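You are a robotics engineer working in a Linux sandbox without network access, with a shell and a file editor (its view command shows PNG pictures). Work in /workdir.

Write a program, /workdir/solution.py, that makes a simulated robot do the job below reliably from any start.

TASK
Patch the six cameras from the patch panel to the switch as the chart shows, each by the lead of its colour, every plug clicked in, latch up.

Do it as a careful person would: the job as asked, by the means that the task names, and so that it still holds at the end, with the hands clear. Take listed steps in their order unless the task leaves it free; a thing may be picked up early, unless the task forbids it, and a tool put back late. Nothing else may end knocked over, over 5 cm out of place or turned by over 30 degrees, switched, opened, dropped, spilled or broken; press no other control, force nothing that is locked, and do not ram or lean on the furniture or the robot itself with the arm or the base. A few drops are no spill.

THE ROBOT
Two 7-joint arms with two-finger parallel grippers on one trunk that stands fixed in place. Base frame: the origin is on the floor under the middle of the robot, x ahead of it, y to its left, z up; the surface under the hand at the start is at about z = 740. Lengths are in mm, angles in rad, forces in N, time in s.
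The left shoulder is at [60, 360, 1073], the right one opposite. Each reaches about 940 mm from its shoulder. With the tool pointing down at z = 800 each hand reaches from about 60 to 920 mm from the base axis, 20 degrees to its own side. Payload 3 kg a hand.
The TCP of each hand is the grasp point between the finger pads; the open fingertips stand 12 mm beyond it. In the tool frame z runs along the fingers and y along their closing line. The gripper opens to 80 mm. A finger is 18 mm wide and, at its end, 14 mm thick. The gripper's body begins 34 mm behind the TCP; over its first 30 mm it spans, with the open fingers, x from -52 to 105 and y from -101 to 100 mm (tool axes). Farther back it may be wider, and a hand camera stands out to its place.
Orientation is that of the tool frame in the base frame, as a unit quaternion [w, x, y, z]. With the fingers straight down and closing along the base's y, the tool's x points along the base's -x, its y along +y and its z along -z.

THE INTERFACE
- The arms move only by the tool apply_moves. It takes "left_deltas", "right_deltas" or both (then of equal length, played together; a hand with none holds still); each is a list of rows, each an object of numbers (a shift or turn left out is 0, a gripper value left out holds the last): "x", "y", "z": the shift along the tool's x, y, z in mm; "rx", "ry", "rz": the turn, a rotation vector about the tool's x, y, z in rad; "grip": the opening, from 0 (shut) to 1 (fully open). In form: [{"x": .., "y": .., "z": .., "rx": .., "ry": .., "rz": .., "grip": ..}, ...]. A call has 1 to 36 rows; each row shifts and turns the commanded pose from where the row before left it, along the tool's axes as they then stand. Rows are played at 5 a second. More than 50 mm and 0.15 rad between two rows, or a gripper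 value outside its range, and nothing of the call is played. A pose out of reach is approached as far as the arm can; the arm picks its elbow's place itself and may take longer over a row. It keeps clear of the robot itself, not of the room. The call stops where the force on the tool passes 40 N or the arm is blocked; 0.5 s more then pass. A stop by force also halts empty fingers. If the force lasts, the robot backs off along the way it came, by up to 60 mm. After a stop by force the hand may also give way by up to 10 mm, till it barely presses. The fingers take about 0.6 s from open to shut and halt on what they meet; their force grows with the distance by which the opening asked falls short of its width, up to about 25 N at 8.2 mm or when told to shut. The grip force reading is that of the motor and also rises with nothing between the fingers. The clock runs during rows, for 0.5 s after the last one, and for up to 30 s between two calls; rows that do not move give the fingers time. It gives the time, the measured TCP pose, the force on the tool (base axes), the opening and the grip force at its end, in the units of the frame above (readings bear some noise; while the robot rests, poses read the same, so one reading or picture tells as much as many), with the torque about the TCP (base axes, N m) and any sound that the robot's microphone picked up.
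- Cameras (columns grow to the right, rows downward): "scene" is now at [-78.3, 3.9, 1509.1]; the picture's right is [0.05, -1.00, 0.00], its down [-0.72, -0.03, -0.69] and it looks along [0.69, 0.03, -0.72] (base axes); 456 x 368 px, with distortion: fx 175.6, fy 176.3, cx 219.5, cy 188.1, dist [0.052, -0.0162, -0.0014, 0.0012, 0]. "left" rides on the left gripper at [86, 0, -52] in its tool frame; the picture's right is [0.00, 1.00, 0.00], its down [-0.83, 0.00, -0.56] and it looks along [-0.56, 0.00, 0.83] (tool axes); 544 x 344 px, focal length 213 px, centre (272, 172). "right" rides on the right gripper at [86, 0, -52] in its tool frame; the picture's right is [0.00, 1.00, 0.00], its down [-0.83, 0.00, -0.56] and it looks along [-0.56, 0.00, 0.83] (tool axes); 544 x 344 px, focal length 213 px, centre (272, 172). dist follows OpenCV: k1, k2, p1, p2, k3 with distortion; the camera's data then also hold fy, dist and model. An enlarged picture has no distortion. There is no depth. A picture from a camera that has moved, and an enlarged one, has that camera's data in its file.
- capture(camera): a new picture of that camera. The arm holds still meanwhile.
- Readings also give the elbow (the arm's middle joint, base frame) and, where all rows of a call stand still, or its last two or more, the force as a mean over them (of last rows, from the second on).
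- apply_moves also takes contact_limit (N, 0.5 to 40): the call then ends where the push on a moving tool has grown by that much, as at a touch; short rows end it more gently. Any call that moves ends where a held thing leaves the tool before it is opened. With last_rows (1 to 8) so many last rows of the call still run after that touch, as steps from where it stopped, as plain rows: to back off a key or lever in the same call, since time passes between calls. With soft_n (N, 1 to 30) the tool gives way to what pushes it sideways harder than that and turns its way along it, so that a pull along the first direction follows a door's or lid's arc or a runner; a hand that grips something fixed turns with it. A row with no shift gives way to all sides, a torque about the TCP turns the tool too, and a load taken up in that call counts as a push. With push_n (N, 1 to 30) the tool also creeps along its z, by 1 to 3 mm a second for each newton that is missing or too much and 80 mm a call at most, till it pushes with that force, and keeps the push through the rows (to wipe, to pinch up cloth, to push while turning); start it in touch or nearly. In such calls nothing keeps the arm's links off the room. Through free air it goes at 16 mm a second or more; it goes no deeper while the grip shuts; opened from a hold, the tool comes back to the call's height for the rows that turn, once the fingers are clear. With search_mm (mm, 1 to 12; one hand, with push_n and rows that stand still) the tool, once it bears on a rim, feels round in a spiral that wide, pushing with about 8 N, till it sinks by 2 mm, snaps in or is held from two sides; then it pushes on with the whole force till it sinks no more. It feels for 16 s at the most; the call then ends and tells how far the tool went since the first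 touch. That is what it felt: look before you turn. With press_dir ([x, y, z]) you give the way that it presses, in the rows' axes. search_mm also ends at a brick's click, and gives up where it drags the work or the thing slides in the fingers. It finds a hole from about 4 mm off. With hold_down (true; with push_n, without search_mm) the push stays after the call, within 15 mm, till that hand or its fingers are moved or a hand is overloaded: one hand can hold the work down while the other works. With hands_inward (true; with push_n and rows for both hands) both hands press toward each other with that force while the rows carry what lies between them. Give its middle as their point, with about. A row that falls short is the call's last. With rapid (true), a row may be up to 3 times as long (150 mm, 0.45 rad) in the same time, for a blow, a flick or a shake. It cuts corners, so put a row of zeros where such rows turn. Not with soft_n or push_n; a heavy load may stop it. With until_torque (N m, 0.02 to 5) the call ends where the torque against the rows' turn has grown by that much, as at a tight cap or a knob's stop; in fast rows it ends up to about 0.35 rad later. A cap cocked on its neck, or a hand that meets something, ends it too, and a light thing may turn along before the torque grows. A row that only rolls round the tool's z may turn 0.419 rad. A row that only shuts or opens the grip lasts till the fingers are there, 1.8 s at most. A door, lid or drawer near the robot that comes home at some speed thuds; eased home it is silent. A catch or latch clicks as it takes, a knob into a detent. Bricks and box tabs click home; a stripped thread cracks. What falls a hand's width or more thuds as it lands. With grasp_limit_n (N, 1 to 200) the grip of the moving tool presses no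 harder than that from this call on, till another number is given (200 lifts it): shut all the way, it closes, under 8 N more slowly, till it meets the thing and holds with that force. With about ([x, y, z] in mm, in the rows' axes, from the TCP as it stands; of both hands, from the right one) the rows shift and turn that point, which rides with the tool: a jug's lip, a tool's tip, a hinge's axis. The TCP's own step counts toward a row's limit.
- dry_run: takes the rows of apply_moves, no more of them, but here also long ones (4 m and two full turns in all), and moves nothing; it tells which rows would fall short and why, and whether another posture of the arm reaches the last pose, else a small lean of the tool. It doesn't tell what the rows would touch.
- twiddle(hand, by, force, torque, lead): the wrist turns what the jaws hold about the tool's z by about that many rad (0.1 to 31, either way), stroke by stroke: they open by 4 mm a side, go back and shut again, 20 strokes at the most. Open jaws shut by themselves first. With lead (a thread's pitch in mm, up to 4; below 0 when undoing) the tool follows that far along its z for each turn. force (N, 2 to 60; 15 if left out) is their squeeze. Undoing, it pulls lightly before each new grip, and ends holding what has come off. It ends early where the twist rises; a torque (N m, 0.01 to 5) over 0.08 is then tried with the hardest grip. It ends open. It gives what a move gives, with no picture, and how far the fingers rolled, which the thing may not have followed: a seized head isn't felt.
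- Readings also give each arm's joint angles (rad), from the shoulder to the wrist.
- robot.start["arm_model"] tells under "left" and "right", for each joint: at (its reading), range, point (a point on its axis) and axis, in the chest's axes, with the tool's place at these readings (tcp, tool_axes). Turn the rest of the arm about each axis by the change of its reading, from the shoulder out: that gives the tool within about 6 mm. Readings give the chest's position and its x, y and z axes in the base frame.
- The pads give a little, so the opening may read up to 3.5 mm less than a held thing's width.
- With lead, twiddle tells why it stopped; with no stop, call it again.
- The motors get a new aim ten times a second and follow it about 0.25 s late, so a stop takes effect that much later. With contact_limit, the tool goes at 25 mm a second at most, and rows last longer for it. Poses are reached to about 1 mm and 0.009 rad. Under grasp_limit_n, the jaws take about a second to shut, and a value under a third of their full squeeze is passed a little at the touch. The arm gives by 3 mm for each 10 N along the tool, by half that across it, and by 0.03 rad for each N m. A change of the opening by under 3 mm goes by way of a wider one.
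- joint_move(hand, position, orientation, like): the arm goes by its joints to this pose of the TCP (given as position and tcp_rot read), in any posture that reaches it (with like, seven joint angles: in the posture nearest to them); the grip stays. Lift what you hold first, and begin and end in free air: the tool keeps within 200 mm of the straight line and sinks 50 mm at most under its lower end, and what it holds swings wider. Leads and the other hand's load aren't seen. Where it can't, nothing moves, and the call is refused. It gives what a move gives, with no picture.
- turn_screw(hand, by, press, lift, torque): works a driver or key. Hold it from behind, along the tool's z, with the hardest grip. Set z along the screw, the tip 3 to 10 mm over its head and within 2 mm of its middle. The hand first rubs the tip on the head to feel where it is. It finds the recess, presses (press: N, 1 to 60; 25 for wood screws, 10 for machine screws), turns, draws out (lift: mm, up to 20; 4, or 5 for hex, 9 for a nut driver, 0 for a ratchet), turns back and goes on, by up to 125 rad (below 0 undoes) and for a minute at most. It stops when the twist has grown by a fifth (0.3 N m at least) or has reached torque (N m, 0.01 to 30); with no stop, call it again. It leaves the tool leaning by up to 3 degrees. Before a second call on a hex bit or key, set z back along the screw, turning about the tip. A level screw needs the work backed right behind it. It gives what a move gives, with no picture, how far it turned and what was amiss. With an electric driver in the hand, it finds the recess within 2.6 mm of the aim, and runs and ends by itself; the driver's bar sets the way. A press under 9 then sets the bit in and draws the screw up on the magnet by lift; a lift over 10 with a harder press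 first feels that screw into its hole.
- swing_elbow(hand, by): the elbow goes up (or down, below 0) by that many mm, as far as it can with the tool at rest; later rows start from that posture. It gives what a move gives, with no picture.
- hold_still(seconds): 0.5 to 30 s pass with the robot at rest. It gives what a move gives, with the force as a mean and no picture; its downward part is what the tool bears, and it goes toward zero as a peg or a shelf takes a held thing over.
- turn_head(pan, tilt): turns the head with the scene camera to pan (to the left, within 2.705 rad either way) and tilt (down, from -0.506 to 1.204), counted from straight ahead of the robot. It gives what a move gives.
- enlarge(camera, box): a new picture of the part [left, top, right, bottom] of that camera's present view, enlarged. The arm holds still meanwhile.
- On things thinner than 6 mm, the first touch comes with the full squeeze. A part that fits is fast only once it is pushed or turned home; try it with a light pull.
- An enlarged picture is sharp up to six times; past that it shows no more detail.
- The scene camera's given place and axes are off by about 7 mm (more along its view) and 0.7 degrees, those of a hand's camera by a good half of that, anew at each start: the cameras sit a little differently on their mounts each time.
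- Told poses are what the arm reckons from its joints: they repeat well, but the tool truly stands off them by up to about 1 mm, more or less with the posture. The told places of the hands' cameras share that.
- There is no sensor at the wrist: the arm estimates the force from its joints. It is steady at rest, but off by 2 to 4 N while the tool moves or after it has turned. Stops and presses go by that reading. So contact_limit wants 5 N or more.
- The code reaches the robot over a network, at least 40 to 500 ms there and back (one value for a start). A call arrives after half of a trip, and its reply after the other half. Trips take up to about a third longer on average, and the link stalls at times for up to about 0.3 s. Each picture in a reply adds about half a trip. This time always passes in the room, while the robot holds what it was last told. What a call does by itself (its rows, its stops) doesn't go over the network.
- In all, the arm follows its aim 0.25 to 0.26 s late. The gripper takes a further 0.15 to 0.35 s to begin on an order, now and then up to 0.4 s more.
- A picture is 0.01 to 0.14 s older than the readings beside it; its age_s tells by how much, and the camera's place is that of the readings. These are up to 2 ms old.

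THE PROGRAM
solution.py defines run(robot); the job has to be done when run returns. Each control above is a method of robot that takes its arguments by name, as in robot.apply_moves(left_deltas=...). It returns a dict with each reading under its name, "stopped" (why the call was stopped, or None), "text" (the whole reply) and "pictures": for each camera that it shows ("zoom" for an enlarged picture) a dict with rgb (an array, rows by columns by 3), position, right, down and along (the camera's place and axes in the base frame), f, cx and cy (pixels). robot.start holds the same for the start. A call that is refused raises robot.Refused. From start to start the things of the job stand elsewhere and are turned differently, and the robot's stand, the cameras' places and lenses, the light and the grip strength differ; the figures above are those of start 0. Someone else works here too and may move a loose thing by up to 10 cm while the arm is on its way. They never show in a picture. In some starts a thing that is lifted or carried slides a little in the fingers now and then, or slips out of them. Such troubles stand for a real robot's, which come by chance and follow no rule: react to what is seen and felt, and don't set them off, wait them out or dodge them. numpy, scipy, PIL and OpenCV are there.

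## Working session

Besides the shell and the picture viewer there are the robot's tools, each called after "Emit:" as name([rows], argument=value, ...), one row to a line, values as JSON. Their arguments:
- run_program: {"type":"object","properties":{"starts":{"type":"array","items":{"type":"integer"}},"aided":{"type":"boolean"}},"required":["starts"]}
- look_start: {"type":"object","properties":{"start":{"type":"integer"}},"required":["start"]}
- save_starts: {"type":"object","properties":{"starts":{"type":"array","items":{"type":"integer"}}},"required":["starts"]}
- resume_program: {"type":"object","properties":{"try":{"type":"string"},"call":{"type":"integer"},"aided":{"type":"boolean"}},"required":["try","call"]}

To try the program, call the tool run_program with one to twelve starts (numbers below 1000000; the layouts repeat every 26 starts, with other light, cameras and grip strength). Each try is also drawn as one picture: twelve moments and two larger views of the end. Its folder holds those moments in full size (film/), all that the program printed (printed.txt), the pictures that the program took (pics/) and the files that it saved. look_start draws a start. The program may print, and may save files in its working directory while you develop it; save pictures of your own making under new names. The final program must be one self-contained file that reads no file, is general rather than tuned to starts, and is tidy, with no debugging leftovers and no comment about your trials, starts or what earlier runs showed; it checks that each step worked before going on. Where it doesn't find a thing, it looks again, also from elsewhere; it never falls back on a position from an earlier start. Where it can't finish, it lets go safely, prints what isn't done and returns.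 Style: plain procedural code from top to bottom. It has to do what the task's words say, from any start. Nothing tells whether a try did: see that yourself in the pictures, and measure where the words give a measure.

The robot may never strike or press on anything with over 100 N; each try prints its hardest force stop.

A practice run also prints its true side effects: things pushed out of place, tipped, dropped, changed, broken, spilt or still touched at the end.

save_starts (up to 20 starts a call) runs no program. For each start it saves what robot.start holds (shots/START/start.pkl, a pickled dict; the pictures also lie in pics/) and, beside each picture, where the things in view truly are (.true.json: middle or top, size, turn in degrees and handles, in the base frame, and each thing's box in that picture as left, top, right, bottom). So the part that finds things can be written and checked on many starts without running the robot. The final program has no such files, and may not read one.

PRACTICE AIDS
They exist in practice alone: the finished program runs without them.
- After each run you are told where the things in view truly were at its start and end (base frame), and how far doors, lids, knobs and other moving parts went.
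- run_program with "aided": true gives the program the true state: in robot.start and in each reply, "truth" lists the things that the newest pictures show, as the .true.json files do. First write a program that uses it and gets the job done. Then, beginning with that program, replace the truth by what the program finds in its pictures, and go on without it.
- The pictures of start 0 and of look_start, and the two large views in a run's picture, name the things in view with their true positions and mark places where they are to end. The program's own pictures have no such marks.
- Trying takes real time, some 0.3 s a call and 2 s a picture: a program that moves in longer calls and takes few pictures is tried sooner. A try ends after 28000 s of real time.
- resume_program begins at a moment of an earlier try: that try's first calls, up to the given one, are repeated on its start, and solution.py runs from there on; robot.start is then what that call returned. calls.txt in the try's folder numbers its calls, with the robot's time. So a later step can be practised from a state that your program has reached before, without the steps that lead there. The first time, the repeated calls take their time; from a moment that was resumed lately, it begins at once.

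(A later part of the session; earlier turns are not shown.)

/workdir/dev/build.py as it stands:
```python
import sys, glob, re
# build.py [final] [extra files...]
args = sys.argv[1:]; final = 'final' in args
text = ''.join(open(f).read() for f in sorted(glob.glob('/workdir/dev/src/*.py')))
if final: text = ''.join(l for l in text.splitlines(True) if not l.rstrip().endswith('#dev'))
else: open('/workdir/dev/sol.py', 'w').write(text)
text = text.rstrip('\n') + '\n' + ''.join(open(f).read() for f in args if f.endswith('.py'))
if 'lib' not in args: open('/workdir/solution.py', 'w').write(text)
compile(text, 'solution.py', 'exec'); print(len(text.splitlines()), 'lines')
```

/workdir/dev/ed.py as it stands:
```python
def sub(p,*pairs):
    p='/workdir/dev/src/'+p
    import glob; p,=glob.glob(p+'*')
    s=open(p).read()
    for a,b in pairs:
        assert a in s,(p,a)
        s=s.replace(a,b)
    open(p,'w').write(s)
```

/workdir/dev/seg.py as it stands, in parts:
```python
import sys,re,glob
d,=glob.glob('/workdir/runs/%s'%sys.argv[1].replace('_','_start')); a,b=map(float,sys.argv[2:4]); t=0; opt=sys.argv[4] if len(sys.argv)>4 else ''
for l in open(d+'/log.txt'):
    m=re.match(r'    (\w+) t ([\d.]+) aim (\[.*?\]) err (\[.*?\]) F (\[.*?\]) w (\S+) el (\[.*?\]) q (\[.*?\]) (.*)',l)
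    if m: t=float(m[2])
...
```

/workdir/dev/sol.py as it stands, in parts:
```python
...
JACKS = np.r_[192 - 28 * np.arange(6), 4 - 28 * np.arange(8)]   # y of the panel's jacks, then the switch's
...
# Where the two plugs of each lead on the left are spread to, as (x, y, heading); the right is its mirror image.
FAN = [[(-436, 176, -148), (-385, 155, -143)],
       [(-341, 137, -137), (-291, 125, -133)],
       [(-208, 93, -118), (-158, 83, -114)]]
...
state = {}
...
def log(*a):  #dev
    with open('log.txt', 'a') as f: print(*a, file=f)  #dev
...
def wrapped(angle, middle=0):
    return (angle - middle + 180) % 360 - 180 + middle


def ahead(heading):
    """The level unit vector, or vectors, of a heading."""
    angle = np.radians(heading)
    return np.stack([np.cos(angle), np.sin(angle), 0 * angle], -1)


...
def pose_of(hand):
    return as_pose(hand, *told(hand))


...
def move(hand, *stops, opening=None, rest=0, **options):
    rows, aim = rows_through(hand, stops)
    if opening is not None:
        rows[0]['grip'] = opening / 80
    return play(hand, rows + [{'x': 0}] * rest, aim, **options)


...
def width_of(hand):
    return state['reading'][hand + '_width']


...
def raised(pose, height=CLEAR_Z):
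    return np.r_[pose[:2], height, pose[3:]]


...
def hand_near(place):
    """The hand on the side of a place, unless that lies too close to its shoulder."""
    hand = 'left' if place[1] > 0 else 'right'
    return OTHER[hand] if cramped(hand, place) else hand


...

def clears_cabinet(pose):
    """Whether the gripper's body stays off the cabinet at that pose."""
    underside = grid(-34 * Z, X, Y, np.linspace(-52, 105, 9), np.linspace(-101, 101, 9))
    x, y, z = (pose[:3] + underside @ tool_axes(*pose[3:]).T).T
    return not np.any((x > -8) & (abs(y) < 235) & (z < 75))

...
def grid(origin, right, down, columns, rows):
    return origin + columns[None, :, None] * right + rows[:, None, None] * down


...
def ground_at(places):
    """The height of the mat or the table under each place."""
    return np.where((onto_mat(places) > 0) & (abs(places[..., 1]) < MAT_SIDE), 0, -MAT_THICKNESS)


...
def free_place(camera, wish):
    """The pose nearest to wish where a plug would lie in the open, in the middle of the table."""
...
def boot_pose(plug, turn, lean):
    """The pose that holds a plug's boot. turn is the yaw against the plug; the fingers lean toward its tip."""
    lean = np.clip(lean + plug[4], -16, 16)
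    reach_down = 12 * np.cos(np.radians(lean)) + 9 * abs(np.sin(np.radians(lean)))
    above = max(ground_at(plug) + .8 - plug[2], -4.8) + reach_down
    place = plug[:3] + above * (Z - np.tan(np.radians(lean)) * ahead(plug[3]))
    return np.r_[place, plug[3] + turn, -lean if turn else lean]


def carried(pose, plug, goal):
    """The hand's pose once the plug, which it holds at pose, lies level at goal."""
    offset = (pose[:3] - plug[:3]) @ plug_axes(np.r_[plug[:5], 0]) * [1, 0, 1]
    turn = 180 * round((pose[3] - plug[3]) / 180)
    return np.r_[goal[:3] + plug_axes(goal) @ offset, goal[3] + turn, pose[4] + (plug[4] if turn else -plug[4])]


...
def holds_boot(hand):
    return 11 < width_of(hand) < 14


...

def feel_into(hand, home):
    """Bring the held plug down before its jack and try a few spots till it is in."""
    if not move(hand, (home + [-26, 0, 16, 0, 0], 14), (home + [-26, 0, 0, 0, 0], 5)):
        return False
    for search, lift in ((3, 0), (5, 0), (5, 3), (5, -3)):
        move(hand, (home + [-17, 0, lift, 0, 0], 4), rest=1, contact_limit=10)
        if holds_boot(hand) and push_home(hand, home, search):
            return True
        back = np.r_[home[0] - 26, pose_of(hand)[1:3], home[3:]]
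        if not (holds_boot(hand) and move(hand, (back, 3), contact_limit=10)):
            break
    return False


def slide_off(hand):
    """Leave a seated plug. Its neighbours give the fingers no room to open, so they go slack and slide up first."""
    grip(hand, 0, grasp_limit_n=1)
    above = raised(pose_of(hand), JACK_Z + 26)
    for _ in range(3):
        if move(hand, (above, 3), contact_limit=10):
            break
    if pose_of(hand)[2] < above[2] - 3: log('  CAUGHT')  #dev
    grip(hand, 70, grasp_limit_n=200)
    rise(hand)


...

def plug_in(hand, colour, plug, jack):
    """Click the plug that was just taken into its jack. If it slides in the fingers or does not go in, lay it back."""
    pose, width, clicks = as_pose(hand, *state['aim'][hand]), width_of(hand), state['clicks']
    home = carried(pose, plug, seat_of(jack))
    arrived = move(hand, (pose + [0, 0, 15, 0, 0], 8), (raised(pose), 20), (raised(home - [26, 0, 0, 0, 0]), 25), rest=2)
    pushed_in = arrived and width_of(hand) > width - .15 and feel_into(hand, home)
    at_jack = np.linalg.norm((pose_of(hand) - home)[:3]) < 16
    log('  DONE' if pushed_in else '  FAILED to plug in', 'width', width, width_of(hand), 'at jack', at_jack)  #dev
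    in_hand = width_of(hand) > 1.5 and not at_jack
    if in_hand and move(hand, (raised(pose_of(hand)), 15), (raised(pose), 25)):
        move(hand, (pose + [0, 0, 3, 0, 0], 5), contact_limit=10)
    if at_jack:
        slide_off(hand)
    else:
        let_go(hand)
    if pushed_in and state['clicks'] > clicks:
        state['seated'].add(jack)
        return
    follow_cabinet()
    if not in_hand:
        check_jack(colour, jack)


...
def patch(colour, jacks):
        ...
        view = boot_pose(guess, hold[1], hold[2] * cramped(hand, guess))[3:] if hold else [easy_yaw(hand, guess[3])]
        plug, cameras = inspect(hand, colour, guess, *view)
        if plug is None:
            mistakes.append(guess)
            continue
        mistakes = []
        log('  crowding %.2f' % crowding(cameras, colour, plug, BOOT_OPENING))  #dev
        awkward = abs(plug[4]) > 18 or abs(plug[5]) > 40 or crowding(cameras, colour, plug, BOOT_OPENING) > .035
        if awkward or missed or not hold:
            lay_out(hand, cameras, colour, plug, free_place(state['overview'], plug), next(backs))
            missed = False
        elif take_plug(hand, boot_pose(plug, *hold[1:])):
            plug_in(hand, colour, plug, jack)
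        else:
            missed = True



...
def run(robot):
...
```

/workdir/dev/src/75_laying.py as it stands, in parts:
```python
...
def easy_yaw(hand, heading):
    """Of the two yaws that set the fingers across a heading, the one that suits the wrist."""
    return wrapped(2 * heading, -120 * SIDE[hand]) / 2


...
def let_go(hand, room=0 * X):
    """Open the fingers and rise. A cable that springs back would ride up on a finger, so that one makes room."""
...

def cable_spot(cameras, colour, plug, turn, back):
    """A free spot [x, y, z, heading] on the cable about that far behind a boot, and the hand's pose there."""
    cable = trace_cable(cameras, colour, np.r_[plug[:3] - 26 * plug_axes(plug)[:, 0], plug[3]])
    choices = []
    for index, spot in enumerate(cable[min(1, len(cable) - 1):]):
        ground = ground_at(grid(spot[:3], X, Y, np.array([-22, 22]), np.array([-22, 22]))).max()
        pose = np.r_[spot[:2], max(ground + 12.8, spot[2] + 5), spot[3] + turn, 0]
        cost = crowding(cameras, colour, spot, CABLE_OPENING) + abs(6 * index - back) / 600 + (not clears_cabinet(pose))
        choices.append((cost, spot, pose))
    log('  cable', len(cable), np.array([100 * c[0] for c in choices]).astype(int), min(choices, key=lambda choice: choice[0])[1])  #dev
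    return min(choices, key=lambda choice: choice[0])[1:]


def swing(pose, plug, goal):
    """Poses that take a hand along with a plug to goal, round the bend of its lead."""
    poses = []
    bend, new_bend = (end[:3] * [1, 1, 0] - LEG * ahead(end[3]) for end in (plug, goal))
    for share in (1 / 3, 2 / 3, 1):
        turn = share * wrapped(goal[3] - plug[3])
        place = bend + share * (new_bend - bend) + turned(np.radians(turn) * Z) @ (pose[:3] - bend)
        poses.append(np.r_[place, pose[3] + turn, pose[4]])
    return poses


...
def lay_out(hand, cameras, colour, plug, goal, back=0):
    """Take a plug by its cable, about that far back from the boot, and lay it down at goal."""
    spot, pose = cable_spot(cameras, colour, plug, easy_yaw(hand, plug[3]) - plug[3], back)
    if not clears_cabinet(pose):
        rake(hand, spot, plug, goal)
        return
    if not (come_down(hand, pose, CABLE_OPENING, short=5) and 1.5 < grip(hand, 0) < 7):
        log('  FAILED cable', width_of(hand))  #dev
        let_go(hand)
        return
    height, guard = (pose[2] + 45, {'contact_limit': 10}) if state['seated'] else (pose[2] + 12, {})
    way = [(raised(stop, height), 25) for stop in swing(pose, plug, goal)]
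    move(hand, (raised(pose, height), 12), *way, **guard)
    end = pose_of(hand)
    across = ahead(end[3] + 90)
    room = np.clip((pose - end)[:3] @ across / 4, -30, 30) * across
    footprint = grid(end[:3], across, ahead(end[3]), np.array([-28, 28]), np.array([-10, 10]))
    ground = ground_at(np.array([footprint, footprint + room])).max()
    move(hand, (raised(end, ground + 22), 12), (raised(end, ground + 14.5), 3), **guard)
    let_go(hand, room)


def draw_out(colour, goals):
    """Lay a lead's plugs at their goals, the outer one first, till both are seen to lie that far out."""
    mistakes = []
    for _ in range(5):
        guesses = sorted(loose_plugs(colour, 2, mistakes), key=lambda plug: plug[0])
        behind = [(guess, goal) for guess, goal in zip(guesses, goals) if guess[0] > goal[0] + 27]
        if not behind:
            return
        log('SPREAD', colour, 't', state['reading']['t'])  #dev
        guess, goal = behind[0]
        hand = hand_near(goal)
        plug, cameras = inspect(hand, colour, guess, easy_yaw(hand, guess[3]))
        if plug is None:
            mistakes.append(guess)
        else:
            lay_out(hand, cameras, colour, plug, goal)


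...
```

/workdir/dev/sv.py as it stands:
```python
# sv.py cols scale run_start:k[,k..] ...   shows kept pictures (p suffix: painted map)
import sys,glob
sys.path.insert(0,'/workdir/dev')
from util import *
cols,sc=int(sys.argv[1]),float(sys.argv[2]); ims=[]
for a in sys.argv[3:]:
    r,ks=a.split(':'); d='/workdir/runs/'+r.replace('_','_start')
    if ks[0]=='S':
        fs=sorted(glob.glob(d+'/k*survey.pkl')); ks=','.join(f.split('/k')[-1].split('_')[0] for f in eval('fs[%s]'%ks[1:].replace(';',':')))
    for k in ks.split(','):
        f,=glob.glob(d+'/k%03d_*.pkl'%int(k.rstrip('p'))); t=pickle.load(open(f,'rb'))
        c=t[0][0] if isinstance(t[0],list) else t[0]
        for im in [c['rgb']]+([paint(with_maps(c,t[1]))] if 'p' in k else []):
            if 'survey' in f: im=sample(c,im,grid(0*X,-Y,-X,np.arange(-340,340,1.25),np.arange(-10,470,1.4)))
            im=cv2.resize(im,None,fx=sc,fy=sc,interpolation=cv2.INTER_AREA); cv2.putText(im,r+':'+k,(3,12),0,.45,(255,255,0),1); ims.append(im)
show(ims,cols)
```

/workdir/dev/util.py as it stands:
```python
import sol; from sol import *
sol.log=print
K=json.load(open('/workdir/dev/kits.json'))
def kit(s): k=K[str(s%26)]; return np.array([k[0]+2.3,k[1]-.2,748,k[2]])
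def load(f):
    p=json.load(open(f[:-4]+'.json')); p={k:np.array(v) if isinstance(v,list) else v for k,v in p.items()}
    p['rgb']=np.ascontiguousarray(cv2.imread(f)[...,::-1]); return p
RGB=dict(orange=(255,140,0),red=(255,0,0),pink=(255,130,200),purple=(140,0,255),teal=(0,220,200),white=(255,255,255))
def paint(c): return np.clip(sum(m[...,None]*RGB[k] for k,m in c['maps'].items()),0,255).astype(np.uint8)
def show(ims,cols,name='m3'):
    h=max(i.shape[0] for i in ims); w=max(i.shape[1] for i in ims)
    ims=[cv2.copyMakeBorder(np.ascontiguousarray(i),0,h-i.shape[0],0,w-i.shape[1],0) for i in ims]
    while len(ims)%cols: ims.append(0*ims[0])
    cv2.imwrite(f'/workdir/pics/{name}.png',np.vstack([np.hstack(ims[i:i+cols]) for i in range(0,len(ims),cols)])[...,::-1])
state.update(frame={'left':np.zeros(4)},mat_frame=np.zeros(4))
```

View /workdir/pics/m3.png

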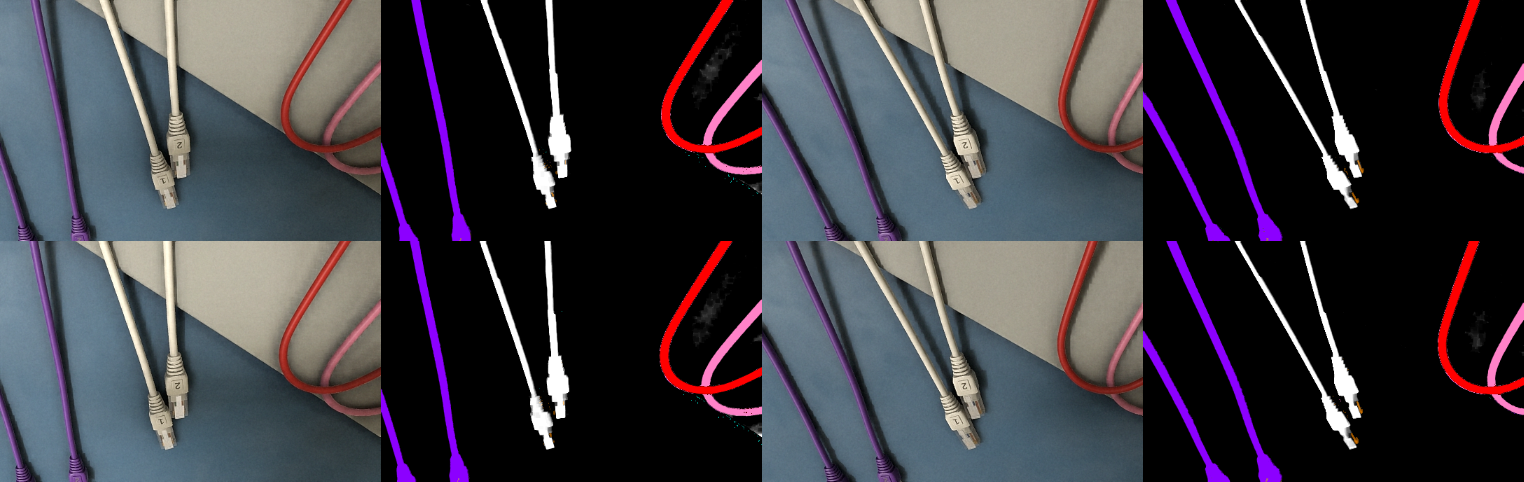

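```bash
cd /workdir/dev; python3 - <<'E'
from ed import sub
sub('10',("(-436, 176, -148), (-385, 155, -143)","(-440, 177, -149), (-377, 152, -141)"),("(-341, 137, -137), (-291, 125, -133)","(-337, 136, -136), (-288, 124, -132)"),
("\nX, Y, Z","STRETCHED = np.array([-400, 0, 0, -155, 0, 0])   # where the free plug of a half-plugged left lead lies at ease\n\nX, Y, Z"))
sub('20',('''def clears_cabinet(pose):''','''def lowest(ground, pitch):
    """The hand's height at which the fingertips just clear the ground."""
    return ground + .8 + 12 * np.cos(np.radians(pitch)) + 9 * abs(np.sin(np.radians(pitch)))


def clears_cabinet(pose):'''))
s=open('src/75_laying.py').read()
a=s.index('    end = pose_of(hand)\n'); b=s.index('def draw_out')
s=s[:a]+'    put_down(hand, pose)\n\n\n'+s[b:]
s=s.replace('def cable_spot(','''def put_down(hand, start):
    """Lower what the hand has brought from start till the ground bears its whole weight, and let go."""
    end = pose_of(hand)
    across = ahead(end[3] + 90)
    room = np.clip((start - end)[:3] @ across / 4, -30, 30) * across
    footprint = grid(end[:3], across, ahead(end[3]), np.array([-28, 28]), np.array([-10, 10]))
    low = lowest(ground_at(np.array([footprint, footprint + room])).max(), end[4]) - .3
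    if not move(hand, (raised(end, low + 9), 12), (raised(end, low), 3), contact_limit=12):
        move(hand, (raised(end, low), 2), contact_limit=12)
    let_go(hand, room)


def cable_spot(''')
open('src/75_laying.py','w').write(s)
sub('75',("max(ground + 12.8, spot[2] + 5)","max(lowest(ground, 0), spot[2] + 5)"),
("share * wrapped(goal[3] - plug[3])","share * (goal[3] - plug[3])"),
("""    spot, pose = cable_spot(cameras, colour, plug, easy_yaw(hand, plug[3]) - plug[3], back)
""","""    midway = (plug[3] + goal[3]) / 2
    spot, pose = cable_spot(cameras, colour, plug, easy_yaw(hand, midway) - midway, back)
"""),
("""        hand = hand_near(goal)
""","""        hand, guess[3] = hand_near(goal), wrapped(guess[3], goal[3])
"""))
sub('80',("""    reach_down = 12 * np.cos(np.radians(lean)) + 9 * abs(np.sin(np.radians(lean)))
    above = max(ground_at(plug) + .8 - plug[2], -4.8) + reach_down
""","""    above = lowest(max(ground_at(plug) - plug[2], -5.6), lean)
"""),
('''def feel_into(hand, home):
    """Bring the held plug down before its jack and try a few spots till it is in."""''','''def feel_into(hand, home, tries):
    """Bring the held plug down before its jack and try so many spots till it is in."""'''),
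("(5, 3), (5, -3)):","(5, 3), (5, -3))[:tries]:"),
("""    for _ in range(3):
        if move(hand, (above, 3), contact_limit=10):
            break
    if pose_of(hand)[2] < above[2] - 3: log""","""    for _ in range(8):
        if move(hand, (above, 3), contact_limit=11) or pose_of(hand)[2] > above[2] - 5:
            break
    if pose_of(hand)[2] < above[2] - 5 or _ > 2: log"""),
('''def plug_in(hand, colour, plug, jack):
    """Click the plug that was just taken into its jack. If it slides in the fingers or does not go in, lay it back."""''',
'''def plug_in(hand, colour, plug, jack, refuge):
    """Click the plug that was just taken into its jack. If it does not go in, lay it down at refuge."""'''),
("""    pushed_in = arrived and width_of(hand) > width - .15 and feel_into(hand, home)
""","""    may_have_slid = width_of(hand) < width - .15
    pushed_in = arrived and holds_boot(hand) and feel_into(hand, home, 1 if may_have_slid else 4)
"""),
("""    if in_hand and move(hand, (raised(pose_of(hand)), 15), (raised(pose), 25)):
        move(hand, (pose + [0, 0, 3, 0, 0], 5), contact_limit=10)
    if at_jack:
        slide_off(hand)
    else:""","""    if at_jack:
        slide_off(hand)
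    elif in_hand:
        move(hand, (raised(pose_of(hand)), 15), (raised(carried(pose, plug, refuge)), 25), contact_limit=12)
        put_down(hand, home)
    else:"""),
("""        if awkward or missed or not hold:
            lay_out(hand, cameras, colour, plug, free_place(state['overview'], plug), next(backs))
""","""        refuge = free_place(state['overview'], plug if len(empty) == 2 else STRETCHED * [1, 1, 1, side, 1, 1])
        if awkward or missed or not hold:
            lay_out(hand, cameras, colour, plug, refuge, next(backs))
"""),
("plug_in(hand, colour, plug, jack)\n","plug_in(hand, colour, plug, jack, plug if len(empty) == 2 else refuge)\n"))
E
cat > inj.py <<'E'


# dev: make the first try at every jack fail, so that the put-back is exercised
_feel, _seen = feel_into, set()
def feel_into(hand, home, tries):
    key = int(np.argmin(abs(JACKS - home[1])))
    if int(os.getcwd().split('start')[-1]) % 2 and key not in _seen:
        _seen.add(key); log('  INJECT'); move(hand, (home + [-26, 0, 16, 0, 0], 14), (home + [-26, 0, 0, 0, 0], 5))
        return False
    return _feel(hand, home, tries)
E
python3 build.py inj.py
```

```text
1139 lines
```

Emit:
run_program(starts=[14,15,16,17,19,20])

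```text
start 14: the program ran to its end; ended at 1117 s after 609 calls; force stops 0; side effects: none; picture: runs/025_start14/film.png
truly, at the start (base frame, mm): orange patch lead middle [601.0, -264.0, 751.0]; first orange patch plug middle [584.0, -121.0, 753.0], turned -2.0 degrees; second orange patch plug middle [626.0, -123.0, 753.0], turned -2.0 degrees; purple patch lead middle [543.0, 125.0, 751.0]; first purple patch plug middle [518.0, -16.0, 753.0], turned 178.0 degrees; second purple patch plug middle [560.0, -17.0, 753.0], turned 178.0 degrees; red patch lead middle [671.0, -266.0, 751.0]; first red patch plug middle [654.0, -124.0, 753.0], turned -2.0 degrees; second red patch plug middle [696.0, -125.0, 753.0], turned -2.0 degrees; white patch lead middle [613.0, 123.0, 751.0]; first white patch plug middle [588.0, -18.0, 753.0], turned 178.0 degrees; second white patch plug middle [630.0, -20.0, 753.0], turned 178.0 degrees; pink patch lead middle [684.0, 120.0, 751.0]; first pink patch plug middle [658.0, -20.0, 753.0], turned 178.0 degrees; second pink patch plug middle [700.0, -22.0, 753.0], turned 178.0 degrees; teal patch lead middle [531.0, -261.0, 751.0]
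truly, at the end (base frame, mm): orange patch lead middle [615.0, 9.0, 770.0]; first orange patch plug middle [751.0, 117.0, 786.0], turned -92.0 degrees; second orange patch plug middle [743.0, -99.0, 786.0], turned -92.0 degrees; purple patch lead middle [617.0, -23.0, 773.0]; first purple patch plug middle [742.0, -155.0, 786.0], turned -92.0 degrees; second purple patch plug middle [750.0, 89.0, 786.0], turned -92.0 degrees; red patch lead middle [609.0, -3.0, 766.0]; first red patch plug middle [749.0, 61.0, 786.0], turned -92.0 degrees; second red patch plug middle [744.0, -71.0, 786.0], turned -92.0 degrees; white patch lead middle [616.0, -84.0, 770.0]; first white patch plug middle [740.0, -211.0, 786.0], turned -92.0 degrees; second white patch plug middle [748.0, 33.0, 786.0], turned -92.0 degrees; pink patch lead middle [608.0, -49.0, 766.0]; first pink patch plug middle [743.0, -127.0, 786.0], turned -92.0 degrees; second pink patch plug middle [747.0, 5.0, 786.0], turned -92.0 degrees; teal patch lead middle [611.0, -131.0, 769.0]
All six leads are patched; every plug is fast and shows in its jack.

start 15: the program ran to its end; ended at 2330 s after 925 calls; force stops 0; side effects: none; picture: runs/025_start15/film.png
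truly, at the start (base frame, mm): orange patch lead middle [601.0, -322.0, 751.0]; first orange patch plug middle [577.0, -181.0, 753.0], turned 1.0 degrees; second orange patch plug middle [619.0, -180.0, 753.0], turned 1.0 degrees; purple patch lead middle [523.0, 63.0, 751.0]; first purple patch plug middle [505.0, -79.0, 753.0], turned -179.0 degrees; second purple patch plug middle [547.0, -78.0, 753.0], turned -179.0 degrees; red patch lead middle [671.0, -321.0, 751.0]; first red patch plug middle [647.0, -180.0, 753.0], turned 1.0 degrees; second red patch plug middle [689.0, -179.0, 753.0], turned 1.0 degrees; white patch lead middle [593.0, 64.0, 751.0]; first white patch plug middle [575.0, -78.0, 753.0], turned -179.0 degrees; second white patch plug middle [617.0, -77.0, 753.0], turned -179.0 degrees; pink patch lead middle [663.0, 66.0, 751.0]; first pink patch plug middle [645.0, -76.0, 753.0], turned -179.0 degrees; second pink patch plug middle [687.0, -75.0, 753.0], turned -179.0 degrees; teal patch lead middle [531.0, -324.0, 751.0]
truly, at the end (base frame, mm): orange patch lead middle [601.0, -54.0, 774.0]; first orange patch plug middle [730.0, 66.0, 786.0], turned -89.0 degrees; second orange patch plug middle [734.0, -150.0, 786.0], turned -89.0 degrees; purple patch lead middle [605.0, -75.0, 779.0]; first purple patch plug middle [736.0, -206.0, 786.0], turned -89.0 degrees; second purple patch plug middle [731.0, 38.0, 786.0], turned -89.0 degrees; red patch lead middle [595.0, -62.0, 770.0]; first red patch plug middle [731.0, 10.0, 786.0], turned -89.0 degrees; second red patch plug middle [734.0, -122.0, 786.0], turned -89.0 degrees; white patch lead middle [606.0, -143.0, 772.0]; first white patch plug middle [737.0, -262.0, 786.0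], turned -89.0 degrees; second white patch plug middle [732.0, -18.0, 786.0], turned -89.0 degrees; pink patch lead middle [596.0, -111.0, 769.0]; first pink patch plug middle [735.0, -178.0, 786.0], turned -89.0 degrees; second pink patch plug middle [732.0, -46.0, 786.0], turned -89.0 degrees; teal patch lead middle [604.0, -185.0, 771.0]
All six leads are patched; every plug is fast and shows in its jack.

start 16: the program ran to its end; ended at 1107 s after 602 calls; force stops 2, the hardest at 40 N; side effects: none; picture: runs/025_start16/film.png
truly, at the start (base frame, mm): orange patch lead middle [638.0, -170.0, 751.0]; first orange patch plug middle [620.0, -28.0, 753.0], turned -1.0 degrees; second orange patch plug middle [662.0, -29.0, 753.0], turned -1.0 degrees; purple patch lead middle [576.0, 218.0, 751.0]; first purple patch plug middle [552.0, 77.0, 753.0], turned 179.0 degrees; second purple patch plug middle [594.0, 76.0, 753.0], turned 179.0 degrees; red patch lead middle [708.0, -171.0, 751.0]; first red patch plug middle [690.0, -29.0, 753.0], turned -1.0 degrees; second red patch plug middle [732.0, -30.0, 753.0], turned -1.0 degrees; white patch lead middle [646.0, 216.0, 751.0]; first white patch plug middle [622.0, 75.0, 753.0], turned 179.0 degrees; second white patch plug middle [664.0, 75.0, 753.0], turned 179.0 degrees; pink patch lead middle [716.0, 215.0, 751.0]; first pink patch plug middle [692.0, 74.0, 753.0], turned 179.0 degrees; second pink patch plug middle [734.0, 73.0, 753.0], turned 179.0 degrees; teal patch lead middle [568.0, -168.0, 751.0]
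truly, at the end (base frame, mm): orange patch lead middle [650.0, 102.0, 769.0]; first orange patch plug middle [783.0, 212.0, 786.0], turned -91.0 degrees; second orange patch plug middle [779.0, -3.0, 786.0], turned -91.0 degrees; purple patch lead middle [652.0, 75.0, 774.0]; first purple patch plug middle [778.0, -59.0, 786.0], turned -91.0 degrees; second purple patch plug middle [782.0, 185.0, 786.0], turned -91.0 degrees; red patch lead middle [643.0, 90.0, 767.0]; first red patch plug middle [782.0, 157.0, 786.0], turned -91.0 degrees; second red patch plug middle [779.0, 25.0, 786.0], turned -91.0 degrees; white patch lead middle [651.0, 10.0, 770.0]; first white patch plug middle [777.0, -115.0, 786.0], turned -91.0 degrees; second white patch plug middle [781.0, 129.0, 786.0], turned -91.0 degrees; pink patch lead middle [642.0, 44.0, 766.0]; first pink patch plug middle [778.0, -31.0, 786.0], turned -91.0 degrees; second pink patch plug middle [781.0, 101.0, 786.0], turned -91.0 degrees; teal patch lead middle [647.0, -38.0, 769.0]
All six leads are patched; every plug is fast and shows in its jack.

start 17: the program ran to its end; ended at 2099 s after 942 calls; force stops 0; side effects: none; picture: runs/025_start17/film.png
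truly, at the start (base frame, mm): orange patch lead middle [616.0, -226.0, 751.0]; first orange patch plug middle [593.0, -85.0, 753.0], turned 1.0 degrees; second orange patch plug middle [635.0, -85.0, 753.0], turned 1.0 degrees; purple patch lead middle [540.0, 159.0, 751.0]; first purple patch plug middle [521.0, 17.0, 753.0], turned -179.0 degrees; second purple patch plug middle [563.0, 18.0, 753.0], turned -179.0 degrees; red patch lead middle [686.0, -225.0, 751.0]; first red patch plug middle [663.0, -84.0, 753.0], turned 1.0 degrees; second red patch plug middle [705.0, -84.0, 753.0], turned 1.0 degrees; white patch lead middle [610.0, 160.0, 751.0]; first white patch plug middle [591.0, 18.0, 753.0], turned -179.0 degrees; second white patch plug middle [633.0, 19.0, 753.0], turned -179.0 degrees; pink patch lead middle [680.0, 161.0, 751.0]; first pink patch plug middle [661.0, 19.0, 753.0], turned -179.0 degrees; second pink patch plug middle [703.0, 20.0, 753.0], turned -179.0 degrees; teal patch lead middle [546.0, -228.0, 751.0]
truly, at the end (base frame, mm): orange patch lead middle [618.0, 42.0, 773.0]; first orange patch plug middle [747.0, 161.0, 786.0], turned -89.0 degrees; second orange patch plug middle [751.0, -55.0, 786.0], turned -89.0 degrees; purple patch lead middle [622.0, 21.0, 777.0]; first purple patch plug middle [751.0, -111.0, 786.0], turned -89.0 degrees; second purple patch plug middle [748.0, 133.0, 786.0], turned -89.0 degrees; red patch lead middle [614.0, 36.0, 769.0]; first red patch plug middle [748.0, 105.0, 786.0], turned -89.0 degrees; second red patch plug middle [750.0, -27.0, 786.0], turned -89.0 degrees; white patch lead middle [622.0, -48.0, 772.0]; first white patch plug middle [752.0, -167.0, 786.0], turned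 -89.0 degrees; second white patch plug middle [749.0, 77.0, 786.0], turned -89.0 degrees; pink patch lead middle [612.0, -23.0, 769.0]; first pink patch plug middle [751.0, -83.0, 786.0], turned -89.0 degrees; second pink patch plug middle [749.0, 49.0, 786.0], turned -89.0 degrees; teal patch lead middle [620.0, -89.0, 773.0]
All six leads are patched; every plug is fast and shows in its jack.

start 19: the program ran to its end; ended at 1967 s after 902 calls; force stops 1, the hardest at 40 N; side effects: none; picture: runs/025_start19/film.png
truly, at the start (base frame, mm): orange patch lead middle [639.0, -177.0, 751.0]; first orange patch plug middle [620.0, -35.0, 753.0], turned -1.0 degrees; second orange patch plug middle [662.0, -36.0, 753.0], turned -1.0 degrees; purple patch lead middle [575.0, 211.0, 751.0]; first purple patch plug middle [552.0, 70.0, 753.0], turned 179.0 degrees; second purple patch plug middle [594.0, 69.0, 753.0], turned 179.0 degrees; red patch lead middle [709.0, -178.0, 751.0]; first red patch plug middle [690.0, -36.0, 753.0], turned -1.0 degrees; second red patch plug middle [732.0, -37.0, 753.0], turned -1.0 degrees; white patch lead middle [645.0, 210.0, 751.0]; first white patch plug middle [622.0, 69.0, 753.0], turned 179.0 degrees; second white patch plug middle [664.0, 68.0, 753.0], turned 179.0 degrees; pink patch lead middle [715.0, 209.0, 751.0]; first pink patch plug middle [692.0, 67.0, 753.0], turned 179.0 degrees; second pink patch plug middle [734.0, 67.0, 753.0], turned 179.0 degrees; teal patch lead middle [569.0, -176.0, 751.0]
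truly, at the end (base frame, mm): orange patch lead middle [650.0, 94.0, 773.0]; first orange patch plug middle [782.0, 206.0, 786.0], turned -91.0 degrees; second orange patch plug middle [779.0, -10.0, 786.0], turned -91.0 degrees; purple patch lead middle [654.0, 75.0, 777.0]; first purple patch plug middle [778.0, -66.0, 786.0], turned -91.0 degrees; second purple patch plug middle [782.0, 178.0, 786.0], turned -91.0 degrees; red patch lead middle [642.0, 86.0, 769.0]; first red patch plug middle [781.0, 150.0, 786.0], turned -91.0 degrees; second red patch plug middle [779.0, 18.0, 786.0], turned -91.0 degrees; white patch lead middle [651.0, 3.0, 771.0]; first white patch plug middle [777.0, -122.0, 786.0], turned -91.0 degrees; second white patch plug middle [781.0, 122.0, 786.0], turned -91.0 degrees; pink patch lead middle [642.0, 42.0, 768.0]; first pink patch plug middle [778.0, -38.0, 786.0], turned -91.0 degrees; second pink patch plug middle [780.0, 94.0, 786.0], turned -91.0 degrees; teal patch lead middle [647.0, -42.0, 770.0]
All six leads are patched; every plug is fast and shows in its jack.

start 20: the program ran to its end; ended at 1283 s after 642 calls; force stops 0; side effects: none; picture: runs/025_start20/film.png
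truly, at the start (base frame, mm): orange patch lead middle [584.0, -223.0, 751.0]; first orange patch plug middle [569.0, -81.0, 753.0], turned -2.0 degrees; second orange patch plug middle [611.0, -83.0, 753.0], turned -2.0 degrees; purple patch lead middle [530.0, 166.0, 751.0]; first purple patch plug middle [503.0, 25.0, 753.0], turned 178.0 degrees; second purple patch plug middle [545.0, 23.0, 753.0], turned 178.0 degrees; red patch lead middle [654.0, -226.0, 751.0]; first red patch plug middle [639.0, -84.0, 753.0], turned -2.0 degrees; second red patch plug middle [681.0, -86.0, 753.0], turned -2.0 degrees; white patch lead middle [600.0, 163.0, 751.0]; first white patch plug middle [573.0, 22.0, 753.0], turned 178.0 degrees; second white patch plug middle [615.0, 21.0, 753.0], turned 178.0 degrees; pink patch lead middle [670.0, 160.0, 751.0]; first pink patch plug middle [643.0, 19.0, 753.0], turned 178.0 degrees; second pink patch plug middle [685.0, 18.0, 753.0], turned 178.0 degrees; teal patch lead middle [514.0, -220.0, 751.0]
truly, at the end (base frame, mm): orange patch lead middle [601.0, 49.0, 770.0]; first orange patch plug middle [737.0, 156.0, 786.0], turned -92.0 degrees; second orange patch plug middle [728.0, -60.0, 786.0], turned -92.0 degrees; purple patch lead middle [603.0, 16.0, 773.0]; first purple patch plug middle [726.0, -116.0, 786.0], turned -92.0 degrees; second purple patch plug middle [736.0, 128.0, 786.0], turned -92.0 degrees; red patch lead middle [595.0, 36.0, 766.0]; first red patch plug middle [735.0, 100.0, 786.0], turned -92.0 degrees; second red patch plug middle [729.0, -32.0, 786.0], turned -92.0 degrees; white patch lead middle [601.0, -44.0, 769.0]; first white patch plug middle [724.0, -172.0, 786.0], turned -92.0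 degrees; second white patch plug middle [734.0, 72.0, 786.0], turned -92.0 degrees; pink patch lead middle [593.0, -8.0, 766.0]; first pink patch plug middle [727.0, -88.0, 786.0], turned -92.0 degrees; second pink patch plug middle [732.0, 44.0, 786.0], turned -92.0 degrees; teal patch lead middle [596.0, -95.0, 770.0]
All six leads are patched; every plug is fast and shows in its jack.
```

```bash
cd /workdir/dev; python3 story.py '025*' | grep . | sed 's/INJECT NOPLUG([0-9.]*)/INJ/g'
```

```text
025_start14 ste ste sor sor sre sre spu spu swh swh spi spi | pi4,8@429 | pi8@477 | re2,6@521 | re2@558 LAY | re2@599 | wh3,11@648 CAUGHT | wh11@692 | or0,7@738 | or0@776 LAY | or0@816 x | te5,12@868 | te5@912 | pu1,9@957 x | pu9@1009 | CHECK@1054 | END@1117
025_start15 ste ste sor sor sre sre spu spu swh swh spi spi | pi4,8@521 INJ | pi4,8@584 | pi8@641 INJ OOR OOR OOR | pi8@720 NOTAKE | pi8@760 LAY | pi8@804 LAY | pi8@848 | re2,6@902 INJ | re2,6@961 | re2@1016 LAY | re2@1062 INJ | re2@1135 | wh3,11@1195 INJ | wh3,11@1257 | wh11@1313 INJ | wh11@1386 | or0,7@1445 INJ | or0,7@1510 | or0@1573 INJ | or0@1643 | te5,12@1716 INJ | te5,12@1791 | te5@1850 INJ | te5@1924 x | pu1,9@1989 INJ | pu1,9@2055 | pu9@2111 INJ | pu9@2184 | CHECK@2244 | END@2330
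025_start16 ste ste sor FORCE sor sre sre spu spu swh swh FORCE spi spi | pi4,8@425 | pi8@469 | re2,6@512 | re2@551 LAY | re2@591 | wh3,11@638 | wh11@677 | or0,7@722 | or0@766 LAY | or0@808 | te5,12@854 | te5@902 | pu1,9@950 | pu9@992 | CHECK@1041 | END@1107
025_start17 ste ste sor sor sor sre sre spu spu swh swh spi spi | pi4,8@488 INJ | pi4,8@544 | pi8@596 INJ OOR | pi8@666 LAY | pi8@710 LAY | pi8@750 | re2,6@799 INJ | re2,6@855 LAY | re2,6@897 LAY | re2,6@929 | re2@968 INJ | re2@1034 | wh3,11@1090 INJ | wh3,11@1146 | wh11@1193 INJ | wh11@1261 | or0,7@1315 INJ | or0,7@1375 | or0@1429 INJ | or0@1495 | te5,12@1552 INJ | te5,12@1620 | te5@1670 INJ | te5@1734 | pu1,9@1792 INJ | pu1,9@1852 | pu9@1904 INJ | pu9@1972 | CHECK@2027 | END@2099
025_start19 ste ste sor FORCE sor sor sre sre spu spu swh swh spi spi | pi4,8@456 INJ | pi4,8@511 | pi8@560 INJ | pi8@624 | re2,6@676 INJ | re2,6@730 | re2@780 LAY | re2@820 INJ | re2@886 | wh3,11@941 INJ | wh3,11@996 | wh11@1044 INJ | wh11@1109 | or0,7@1162 INJ | or0,7@1220 LAY | or0,7@1266 | or0@1311 INJ | or0@1376 | te5,12@1429 INJ | te5,12@1499 | te5@1550 INJ | te5@1612 | pu1,9@1664 INJ | pu1,9@1724 | pu9@1779 INJ | pu9@1847 | CHECK@1899 | END@1966
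025_start20 ste ste sor sor sre sre spu spu swh swh spi spi | pi4,8@467 LAY | pi4,8@503 | pi8@548 | re2,6@602 | re2@645 LAY | re2@688 | wh3,11@739 | wh11@782 x | or0,7@836 | or0@882 LAY | or0@924 | te5,12@976 x | te5@1044 x | pu1,9@1113 | pu9@1159 | CHECK@1208 | END@1283
```

```bash
cd /workdir/dev; cat > ctx.py <<'E'
# ctx.py RUNGLOB pattern before after [max]
import sys,re,glob,subprocess
for d in sorted(glob.glob('/workdir/runs/%s'%sys.argv[1].replace('_','_start'))):
    t=0; last=-99; n=0
    for l in open(d+'/log.txt'):
        m=re.match(r'    (\w+) t ([\d.]+)',l)
        if m: t=float(m[2])
        if re.search(sys.argv[2],l) and t>last+float(sys.argv[4]) and n<int((sys.argv+[9])[5]):
            last=t; n+=1; print('==',d[14:],flush=True)
            subprocess.run(['python3','seg.py',d[14:].replace('start',''),str(t-float(sys.argv[3])),str(t+float(sys.argv[4])),(sys.argv+['f','f'])[6]])
E
python3 ctx.py '025*' 'passed its limit' 3 4 | cut -c1-150; python3 ctx.py '025*' 'out of reach' 1 7 1 q| cut -c1-190; grep -h "FELT.*False" ../runs/025*/log.txt | tr -s ' '; python3 ctx.py '025*' CAUGHT 9 1 | cut -c1-130
```

```text
== 025_start16
 r 146.0 [-315 -158 4 136 0] F[1 1 1] w 3.0
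 r 147.2 [-314 -158 5 136 0] F[2 1 0] w 25.9
 r 148.4 [-304 -147 5 136 0] err[-5 -5 -0 0 -0] F[4 1 2] w 48.1 ['stop 3: passed its limit at 40 N (the readings are from after the st
 r 150.1 [-309 -151 22 136 0] F[-2 2 -2] w 38.1
 r 151.3 [-309 -152 22 136 0] F[-1 1 -2] w 69.9
== 025_start16
 l 359.1 [-267 149 13 -135 0] F[-1 1 1] w 3.0
 l 360.4 [-267 149 13 -135 0] F[-1 1 1] w 25.9
 l 361.4 [-256 138 12 -135 0] err[-7 7 -0 -0 -0] F[-1 0 2] w 29.7 ['stop 3: passed its limit at 40 N (the readings are from after the st
 l 363.1 [-263 145 30 -135 0] F[-0 -0 -1] w 29.7
 l 364.5 [-263 145 30 -135 0] F[-0 0 -1] w 69.9
== 025_start19
 r 146.9 [-314 -158 25 136 -0] F[-0 -0 2] w 3.5
 r 148.8 [-314 -158 4 136 -0] F[-0 -2 1] w 3.5
 r 149.9 [-314 -158 5 136 -0] F[-0 -0 -0] w 26.4 ['stop 1: passed its limit at 40 N (the readings are from after the st
 r 150.8 [-315 -158 5 136 -0] F[-0 0 0] w 26.4
 r 152.3 [-304 -147 5 136 -0] F[1 -1 -0] w 56.3
 r 153.9 [-304 -148 23 136 -0] F[-0 1 -1] w 56.3
== 025_start15
 r 691.1 [-399 -2 100 205 8] err[40 -7 0 18 -0] w 12.7 [ 2.2 1.7 -1.6 2.5 1.6 1.8 2.1] ['right hand OOR: row 23 (row 23: joint 2, 7 at its end ; short by 6.0
 r 694.0 [-359 -8 6 223 8] err[1 -2 52 0 0] w 12.7 [ 2.2 1.7 -1.4 2.5 1.6 1.7 2.1] ['right hand OOR: row 5 (row 5: joint 2, 7 at its end ; short by 11.0
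== 025_start17
 r 642.6 [-400 -2 100 205 8] err[66 -9 -1 -332 -0] w 12.6 [ 2.1 1.6 -1.5 2.2 1.5 1.6 2.1] ['right hand OOR: row 22 (row 22: joint 7 at its end ; short by 15.0 m
 r 648.1 [-334 -11 6 -127 8] err[1 -3 1 1 -0] w 12.6 [ 2.1 1.7 -1.4 2.2 1.7 1.6 2.1]
 r 649.5 [-334 -12 6 -126 8] w 25.6 [ 2.1 1.7 -1.4 2.2 1.7 1.6 2.1]
 FELT left yaw -180 click False off [ 3.4 -0.4 -1.9 0.6 0.7] pulled 1.3 w 12.4
 FELT left yaw 0 click False off [-9.3 1.3 1.5 -0.6 -0. ] pulled 3.9 w 12.4
 FELT left yaw -180 click False off [ 1.2 -0.2 -2.3 -0.2 0.7] pulled 1.2 w 12.7
 FELT right yaw 180 click False off [ 1.6 -0.1 -2.7 0.1 0.5] pulled 0.9 w 12.3
 FELT right yaw 0 click False off [-10.7 -10.7 -2.3 -0.1 -0.7] pulled 0.0 w 12.3
 FELT left yaw -180 click False off [-13.2 -4.2 -8.5 -0.4 0.4] pulled 2.0 w 12.3
== 025_start14
 l 681.6 [-16 108 46 -0 8] err[5 -0 -0 0 -0] F[-0 1 -1] w 12.4 ["stop 5: CONTACT'"]
 FELT left yaw 0 click True off [ 3.6 0.4 -0.8 -0. -0.2] pulled -0.0 w 12.4
 l 682.5 [-11 108 46 -0 8] F[2 1 -3] w 12.4
 DONE width 12.6 12.4 at jack True
 l 683.8 [-11 108 46 -0 8] F[-0 2 -1] w 13.3
 l 685.3 [-11 108 64 0 8] err[0 -0 -11 -0 0] F[-1 0 2] w 13.1 ["stop 5: CONTACT'"]
 l 686.7 [-11 108 64 0 8] err[0 -0 -10 -0 -0] F[-0 -3 4] w 13.1 ["stop 4: CONTACT'"]
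 l 688.2 [-11 108 64 0 8] err[-1 -0 -5 -0 -0] F[-1 2 -1] w 1.6 ['stop 4: the held thing left the tool| is now the measured one']
 l 689.2 [-11 108 64 0 8] F[0 -0 -0] w 0.0
 CAUGHT
```

```bash
cd /workdir/dev; python3 ctx.py '025*' 'FELT.*False off \[ ' 2.5 4.5 | grep -v DONE| cut -c1-175; python3 seg.py 025_20 1005 1044 f | cut -c1-170; grep -oh "heard: [a-z ,]*" ../runs/02[25]*/log.txt | sort | uniq -c
```

```text
== 025_start14
 l 858.3 [-33 192 47 -180 -8] err[21 -0 -2 0 1] F[-3 -2 1] w 12.4 ['the left : [13.0, -0.4, -1.4]', 'stop 1: it sank| is now the measure
 l 860.2 [-17 192 45 -179 -7] err[4 -0 0 0 0] F[1 1 -0] w 12.4 ["stop 6: CONTACT'"]
 FELT left yaw -180 click False off [ 3.4 -0.4 -1.9 0.6 0.7] pulled 1.3 w 12.4
 l 861.4 [-12 192 45 -179 -7] F[-2 1 -0] w 12.4
 l 862.8 [-12 192 45 -179 -7] F[-0 2 0] w 13.3 ['heard: snap']
== 025_start15
 l 1978.2 [-32 52 47 -180 -8] err[18 -0 -2 -0 1] F[-2 1 0] w 12.7 ['the left : [12.8, 0.4, -1.3]', 'stop 1: it sank| is now the measured
 l 1980.4 [-19 52 45 -180 -7] err[4 0 -0 -0 -0] F[0 -2 0] w 12.7 ["stop 7: CONTACT'"]
 FELT left yaw -180 click False off [ 1.2 -0.2 -2.3 -0.2 0.7] pulled 1.2 w 12.7
 l 1981.8 [-14 52 45 -180 -7] F[-3 2 1] w 12.7
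 l 1983.4 [-14 52 45 -180 -7] F[-2 0 2] w 13.3 ['heard: snap']
== 025_start20
 r 823.7 [-32 -136 47 180 -8] err[19 0 -3 0 0] F[-3 1 0] w 12.3 ['the right : [12.9, -0.7, -1.9]', 'stop 1: it sank| is now the measur
 r 825.8 [-18 -136 44 180 -8] err[4 0 0 -0 -0] F[2 -0 0] w 12.3 ["stop 6: CONTACT'"]
 FELT right yaw 180 click False off [ 1.6 -0.1 -2.7 0.1 0.5] pulled 0.9 w 12.3
 r 826.8 [-13 -136 44 180 -8] F[-1 1 -0] w 12.3
 r 828.2 [-14 -136 44 180 -8] F[1 1 0] w 13.1
 r 829.9 [-14 -136 64 180 -8] err[-1 0 -15 0 -0] F[-1 -0 2] w 13.3 ['heard: snap', "stop 4: CONTACT'"]
 r 1007.6 [-42 -164 100 0 15] F[-3 -2 -6] w 12.3
 r 1009.7 [-43 -164 48 -0 15] F[-2 -1 -4] w 12.3
 r 1011.3 [-34 -164 48 0 15] F[-2 -0 -1] w 12.3
 r 1024.1 [-33 -164 48 0 15] err[6 -11 -2 -0 -1] F[-8 -1 4] w 12.3 ['the right : [2.5, -12.1, -2.1]']
 r 1025.4 [-32 -175 45 -0 14] err[5 0 -0 -0 0] F[-1 -0 -1] w 12.3 ["stop 3: CONTACT'"]
 FELT right yaw 0 click False off [-10.7 -10.7 -2.3 -0.1 -0.7] pulled 0.0 w 12.3
 r 1027.3 [-42 -174 45 -0 15] F[-0 -0 -1] w 12.3
 r 1029.1 [-34 -164 48 0 15] F[-0 0 -1] w 12.3
 r 1034.7 [-34 -164 48 0 15] err[19 -1 -0 -0 0] F[-2 2 0] w 12.3 ['the right : [12.1, -1.0, -0.3]', 'heard: snap', 'stop 1: it sank| is
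 r 1036.5 [-20 -164 47 0 15] err[5 0 -0 0 -0] F[0 -0 1] w 12.3 ["stop 5: CONTACT'"]
 FELT right yaw 0 click True off [ 1.7 -0.5 -0.5 0.1 0.2] pulled 0.0 w 12.3
 r 1037.5 [-15 -164 47 0 15] F[1 0 1] w 12.3
 DONE width 12.3 12.3 at jack True
 r 1038.9 [-15 -164 47 0 15] F[0 0 -1] w 13.1
 r 1040.9 [-15 -164 64 0 15] err[0 -0 -4 -0 0] F[0 -1 1] w 8.9 ['stop 6: the held thing left the tool| is now the measured one']
 r 1042.4 [-15 -165 61 -0 15] F[-0 -1 1] w 69.9
 r 1043.8 [-15 -165 100 -0 15] F[1 0 0] w 69.9
PATCH teal [5] t 1043.8
    143 heard: snap
```

```bash
cd /workdir/dev; python3 ctx.py '017_3' 'in jack white 3' 0 20 | cut -c1-175; python3 ctx.py '016_0' 'in jack white 3' 0 20 | grep -A2 -B3 FELT | cut -c1-175;  python3 ctx.py '025_20' 'PATCH pink .4, 8. t 46' 0 20 1 s | cut -c1-175; grep -h "FELT.*True" ../runs/02[25]*/log.txt | python3 -c "
import sys,re,numpy as np,collections
D=collections.defaultdict(list)
for l in sys.stdin:
    w=l.split(); D[w[1],w[3]].append([float(v) for v in re.findall(r'-?[\d.]+',l.split('[')[1].split(']')[0])][:3])
for k,v in D.items(): v=np.array(v); print(k,len(v),v.mean(0).round(1),v.std(0).round(1),v.min(0),v.max(0))"
```

```text
== 017_start3
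 r 1042.3 [-44 143 125 0 12] F[-1 -1 -1] w 70.0
 in jack white 3 [-6. 1. -1.] 0.68
 r 1044.4 [-49 109 100 0 12] F[-0 -0 0] w 13.8
 r 1045.5 [-49 109 66 0 12] F[-0 0 0] w 13.8
 r 1047.7 [-49 109 44 0 12] F[0 -1 -0] w 13.8
 r 1049.0 [-49 109 44 -0 12] F[0 -1 -0] w 3.2
== 025_start20
 FOLLOW [0.3 0. 0. 0. ] 0.97
PATCH pink [4, 8] t 466.8
 seen pink 0.81 [-183 95 -140] 0.78 [-222 95 -130] 0.42 [-188 142 60] 0.41 [-66 243 80]
 hold ('left', 0, 8) jack 4
 inspected pink [-183.5 95.9 5.4 -139.2 0. 0. ] fit 0.82 guess [-183.9 95.1 -140. ]
 crowding 0.04
 cable 12 [ 0 1 102 103 104 105 106 107 108 109 110] [-159.3 116.8 3.9 -139.2]
('left', '0') 34 [ 1.  -0.   0.2] [1.7 0.3 0.9] [-1.9 -0.6 -1.2] [4.3 0.4 2.9]
('right', '180') 32 [ 1.  -0.1 -0.5] [1.4 0.3 0.6] [-1.8 -0.5 -1.5] [4.1 0.5 0.9]
('right', '0') 39 [ 0.7 -0.1  0.2] [1.8 0.3 0.7] [-2.4 -0.5 -0.8] [3.5 0.4 2. ]
('left', '-180') 34 [ 0.8 -0.  -0.3] [1.2 0.3 0.7] [-2.1 -0.6 -1.5] [2.8 0.5 2.2]
```

```bash
cd /workdir/dev; python3 seg.py 017_3 1049 1075 f | cut -c1-175; grep -A8 "in jack white 3" ../runs/016_start0/log.txt ../runs/017_start18/log.txt | grep FELT | tr -s ' '; python3 sv.py 4 .6 '025_20:S20;21' '025_14:S20;21' '025_16:S20;21' '025_15:S20;21' '025_20:S9;10' '025_14:S9;10' '025_16:S9;10' '025_15:S9;10'; grep -h "seen orange" ../runs/025_start1[79]/log.txt | cut -c1-60 | sed -n '1,4p;9,12p'
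```

```text
 r 1049.0 [-49 109 44 -0 12] F[0 -1 -0] w 3.2
 r 1066.3 [-49 109 44 -0 12] F[-5 0 -2] w 3.2 ['the right : [-0.1, -0.2, 0.4]']
 r 1068.8 [-53 109 44 -0 12] err[4 -0 0 -0 0] F[-0 0 -3] w 3.2
 FELT right yaw 0 click False off [-4.4 0.9 -1. -0.1 -0.4] pulled 2.0 w 3.2
 r 1070.4 [-52 109 44 -0 12] F[0 -1 -1] w 14.2
 r 1072.1 [-52 109 62 -0 12] F[-2 -0 0] w 14.2
 r 1074.0 [-51 108 62 -0 12] F[-2 -1 1] w 70.2
../runs/016_start0/log.txt- FELT left yaw 0 click False off [-3.2 1.1 -1.8 -0.1 -0.2] pulled 2.0 w 3.7
../runs/017_start18/log.txt- FELT left yaw 0 click False off [-3.6 0.6 -1.5 -0.2 -0.1] pulled 1.7 w 3.6
  seen orange 0.69 [-167  -56   90] 0.68 [-126  -56   90] 0.
  seen orange 0.71 [-292 -101  130] 0.71 [-126  -56   90] 0.
  seen orange 0.78 [-338 -136  140] 0.69 [-126  -56   90] 0.
  seen orange 0.79 [-336 -137  140] 0.77 [-292 -126  140] 0.
  seen orange 0.68 [-170  -54   90] 0.67 [-127  -54   90] 0.
  seen orange 0.72 [-295 -101  130] 0.68 [-127  -54   90] 0.
  seen orange 0.79 [-339 -136  140] 0.66 [-127  -54   90] 0.
  seen orange 0.79 [-341 -136  140] 0.78 [-294 -117  140] 0.
```

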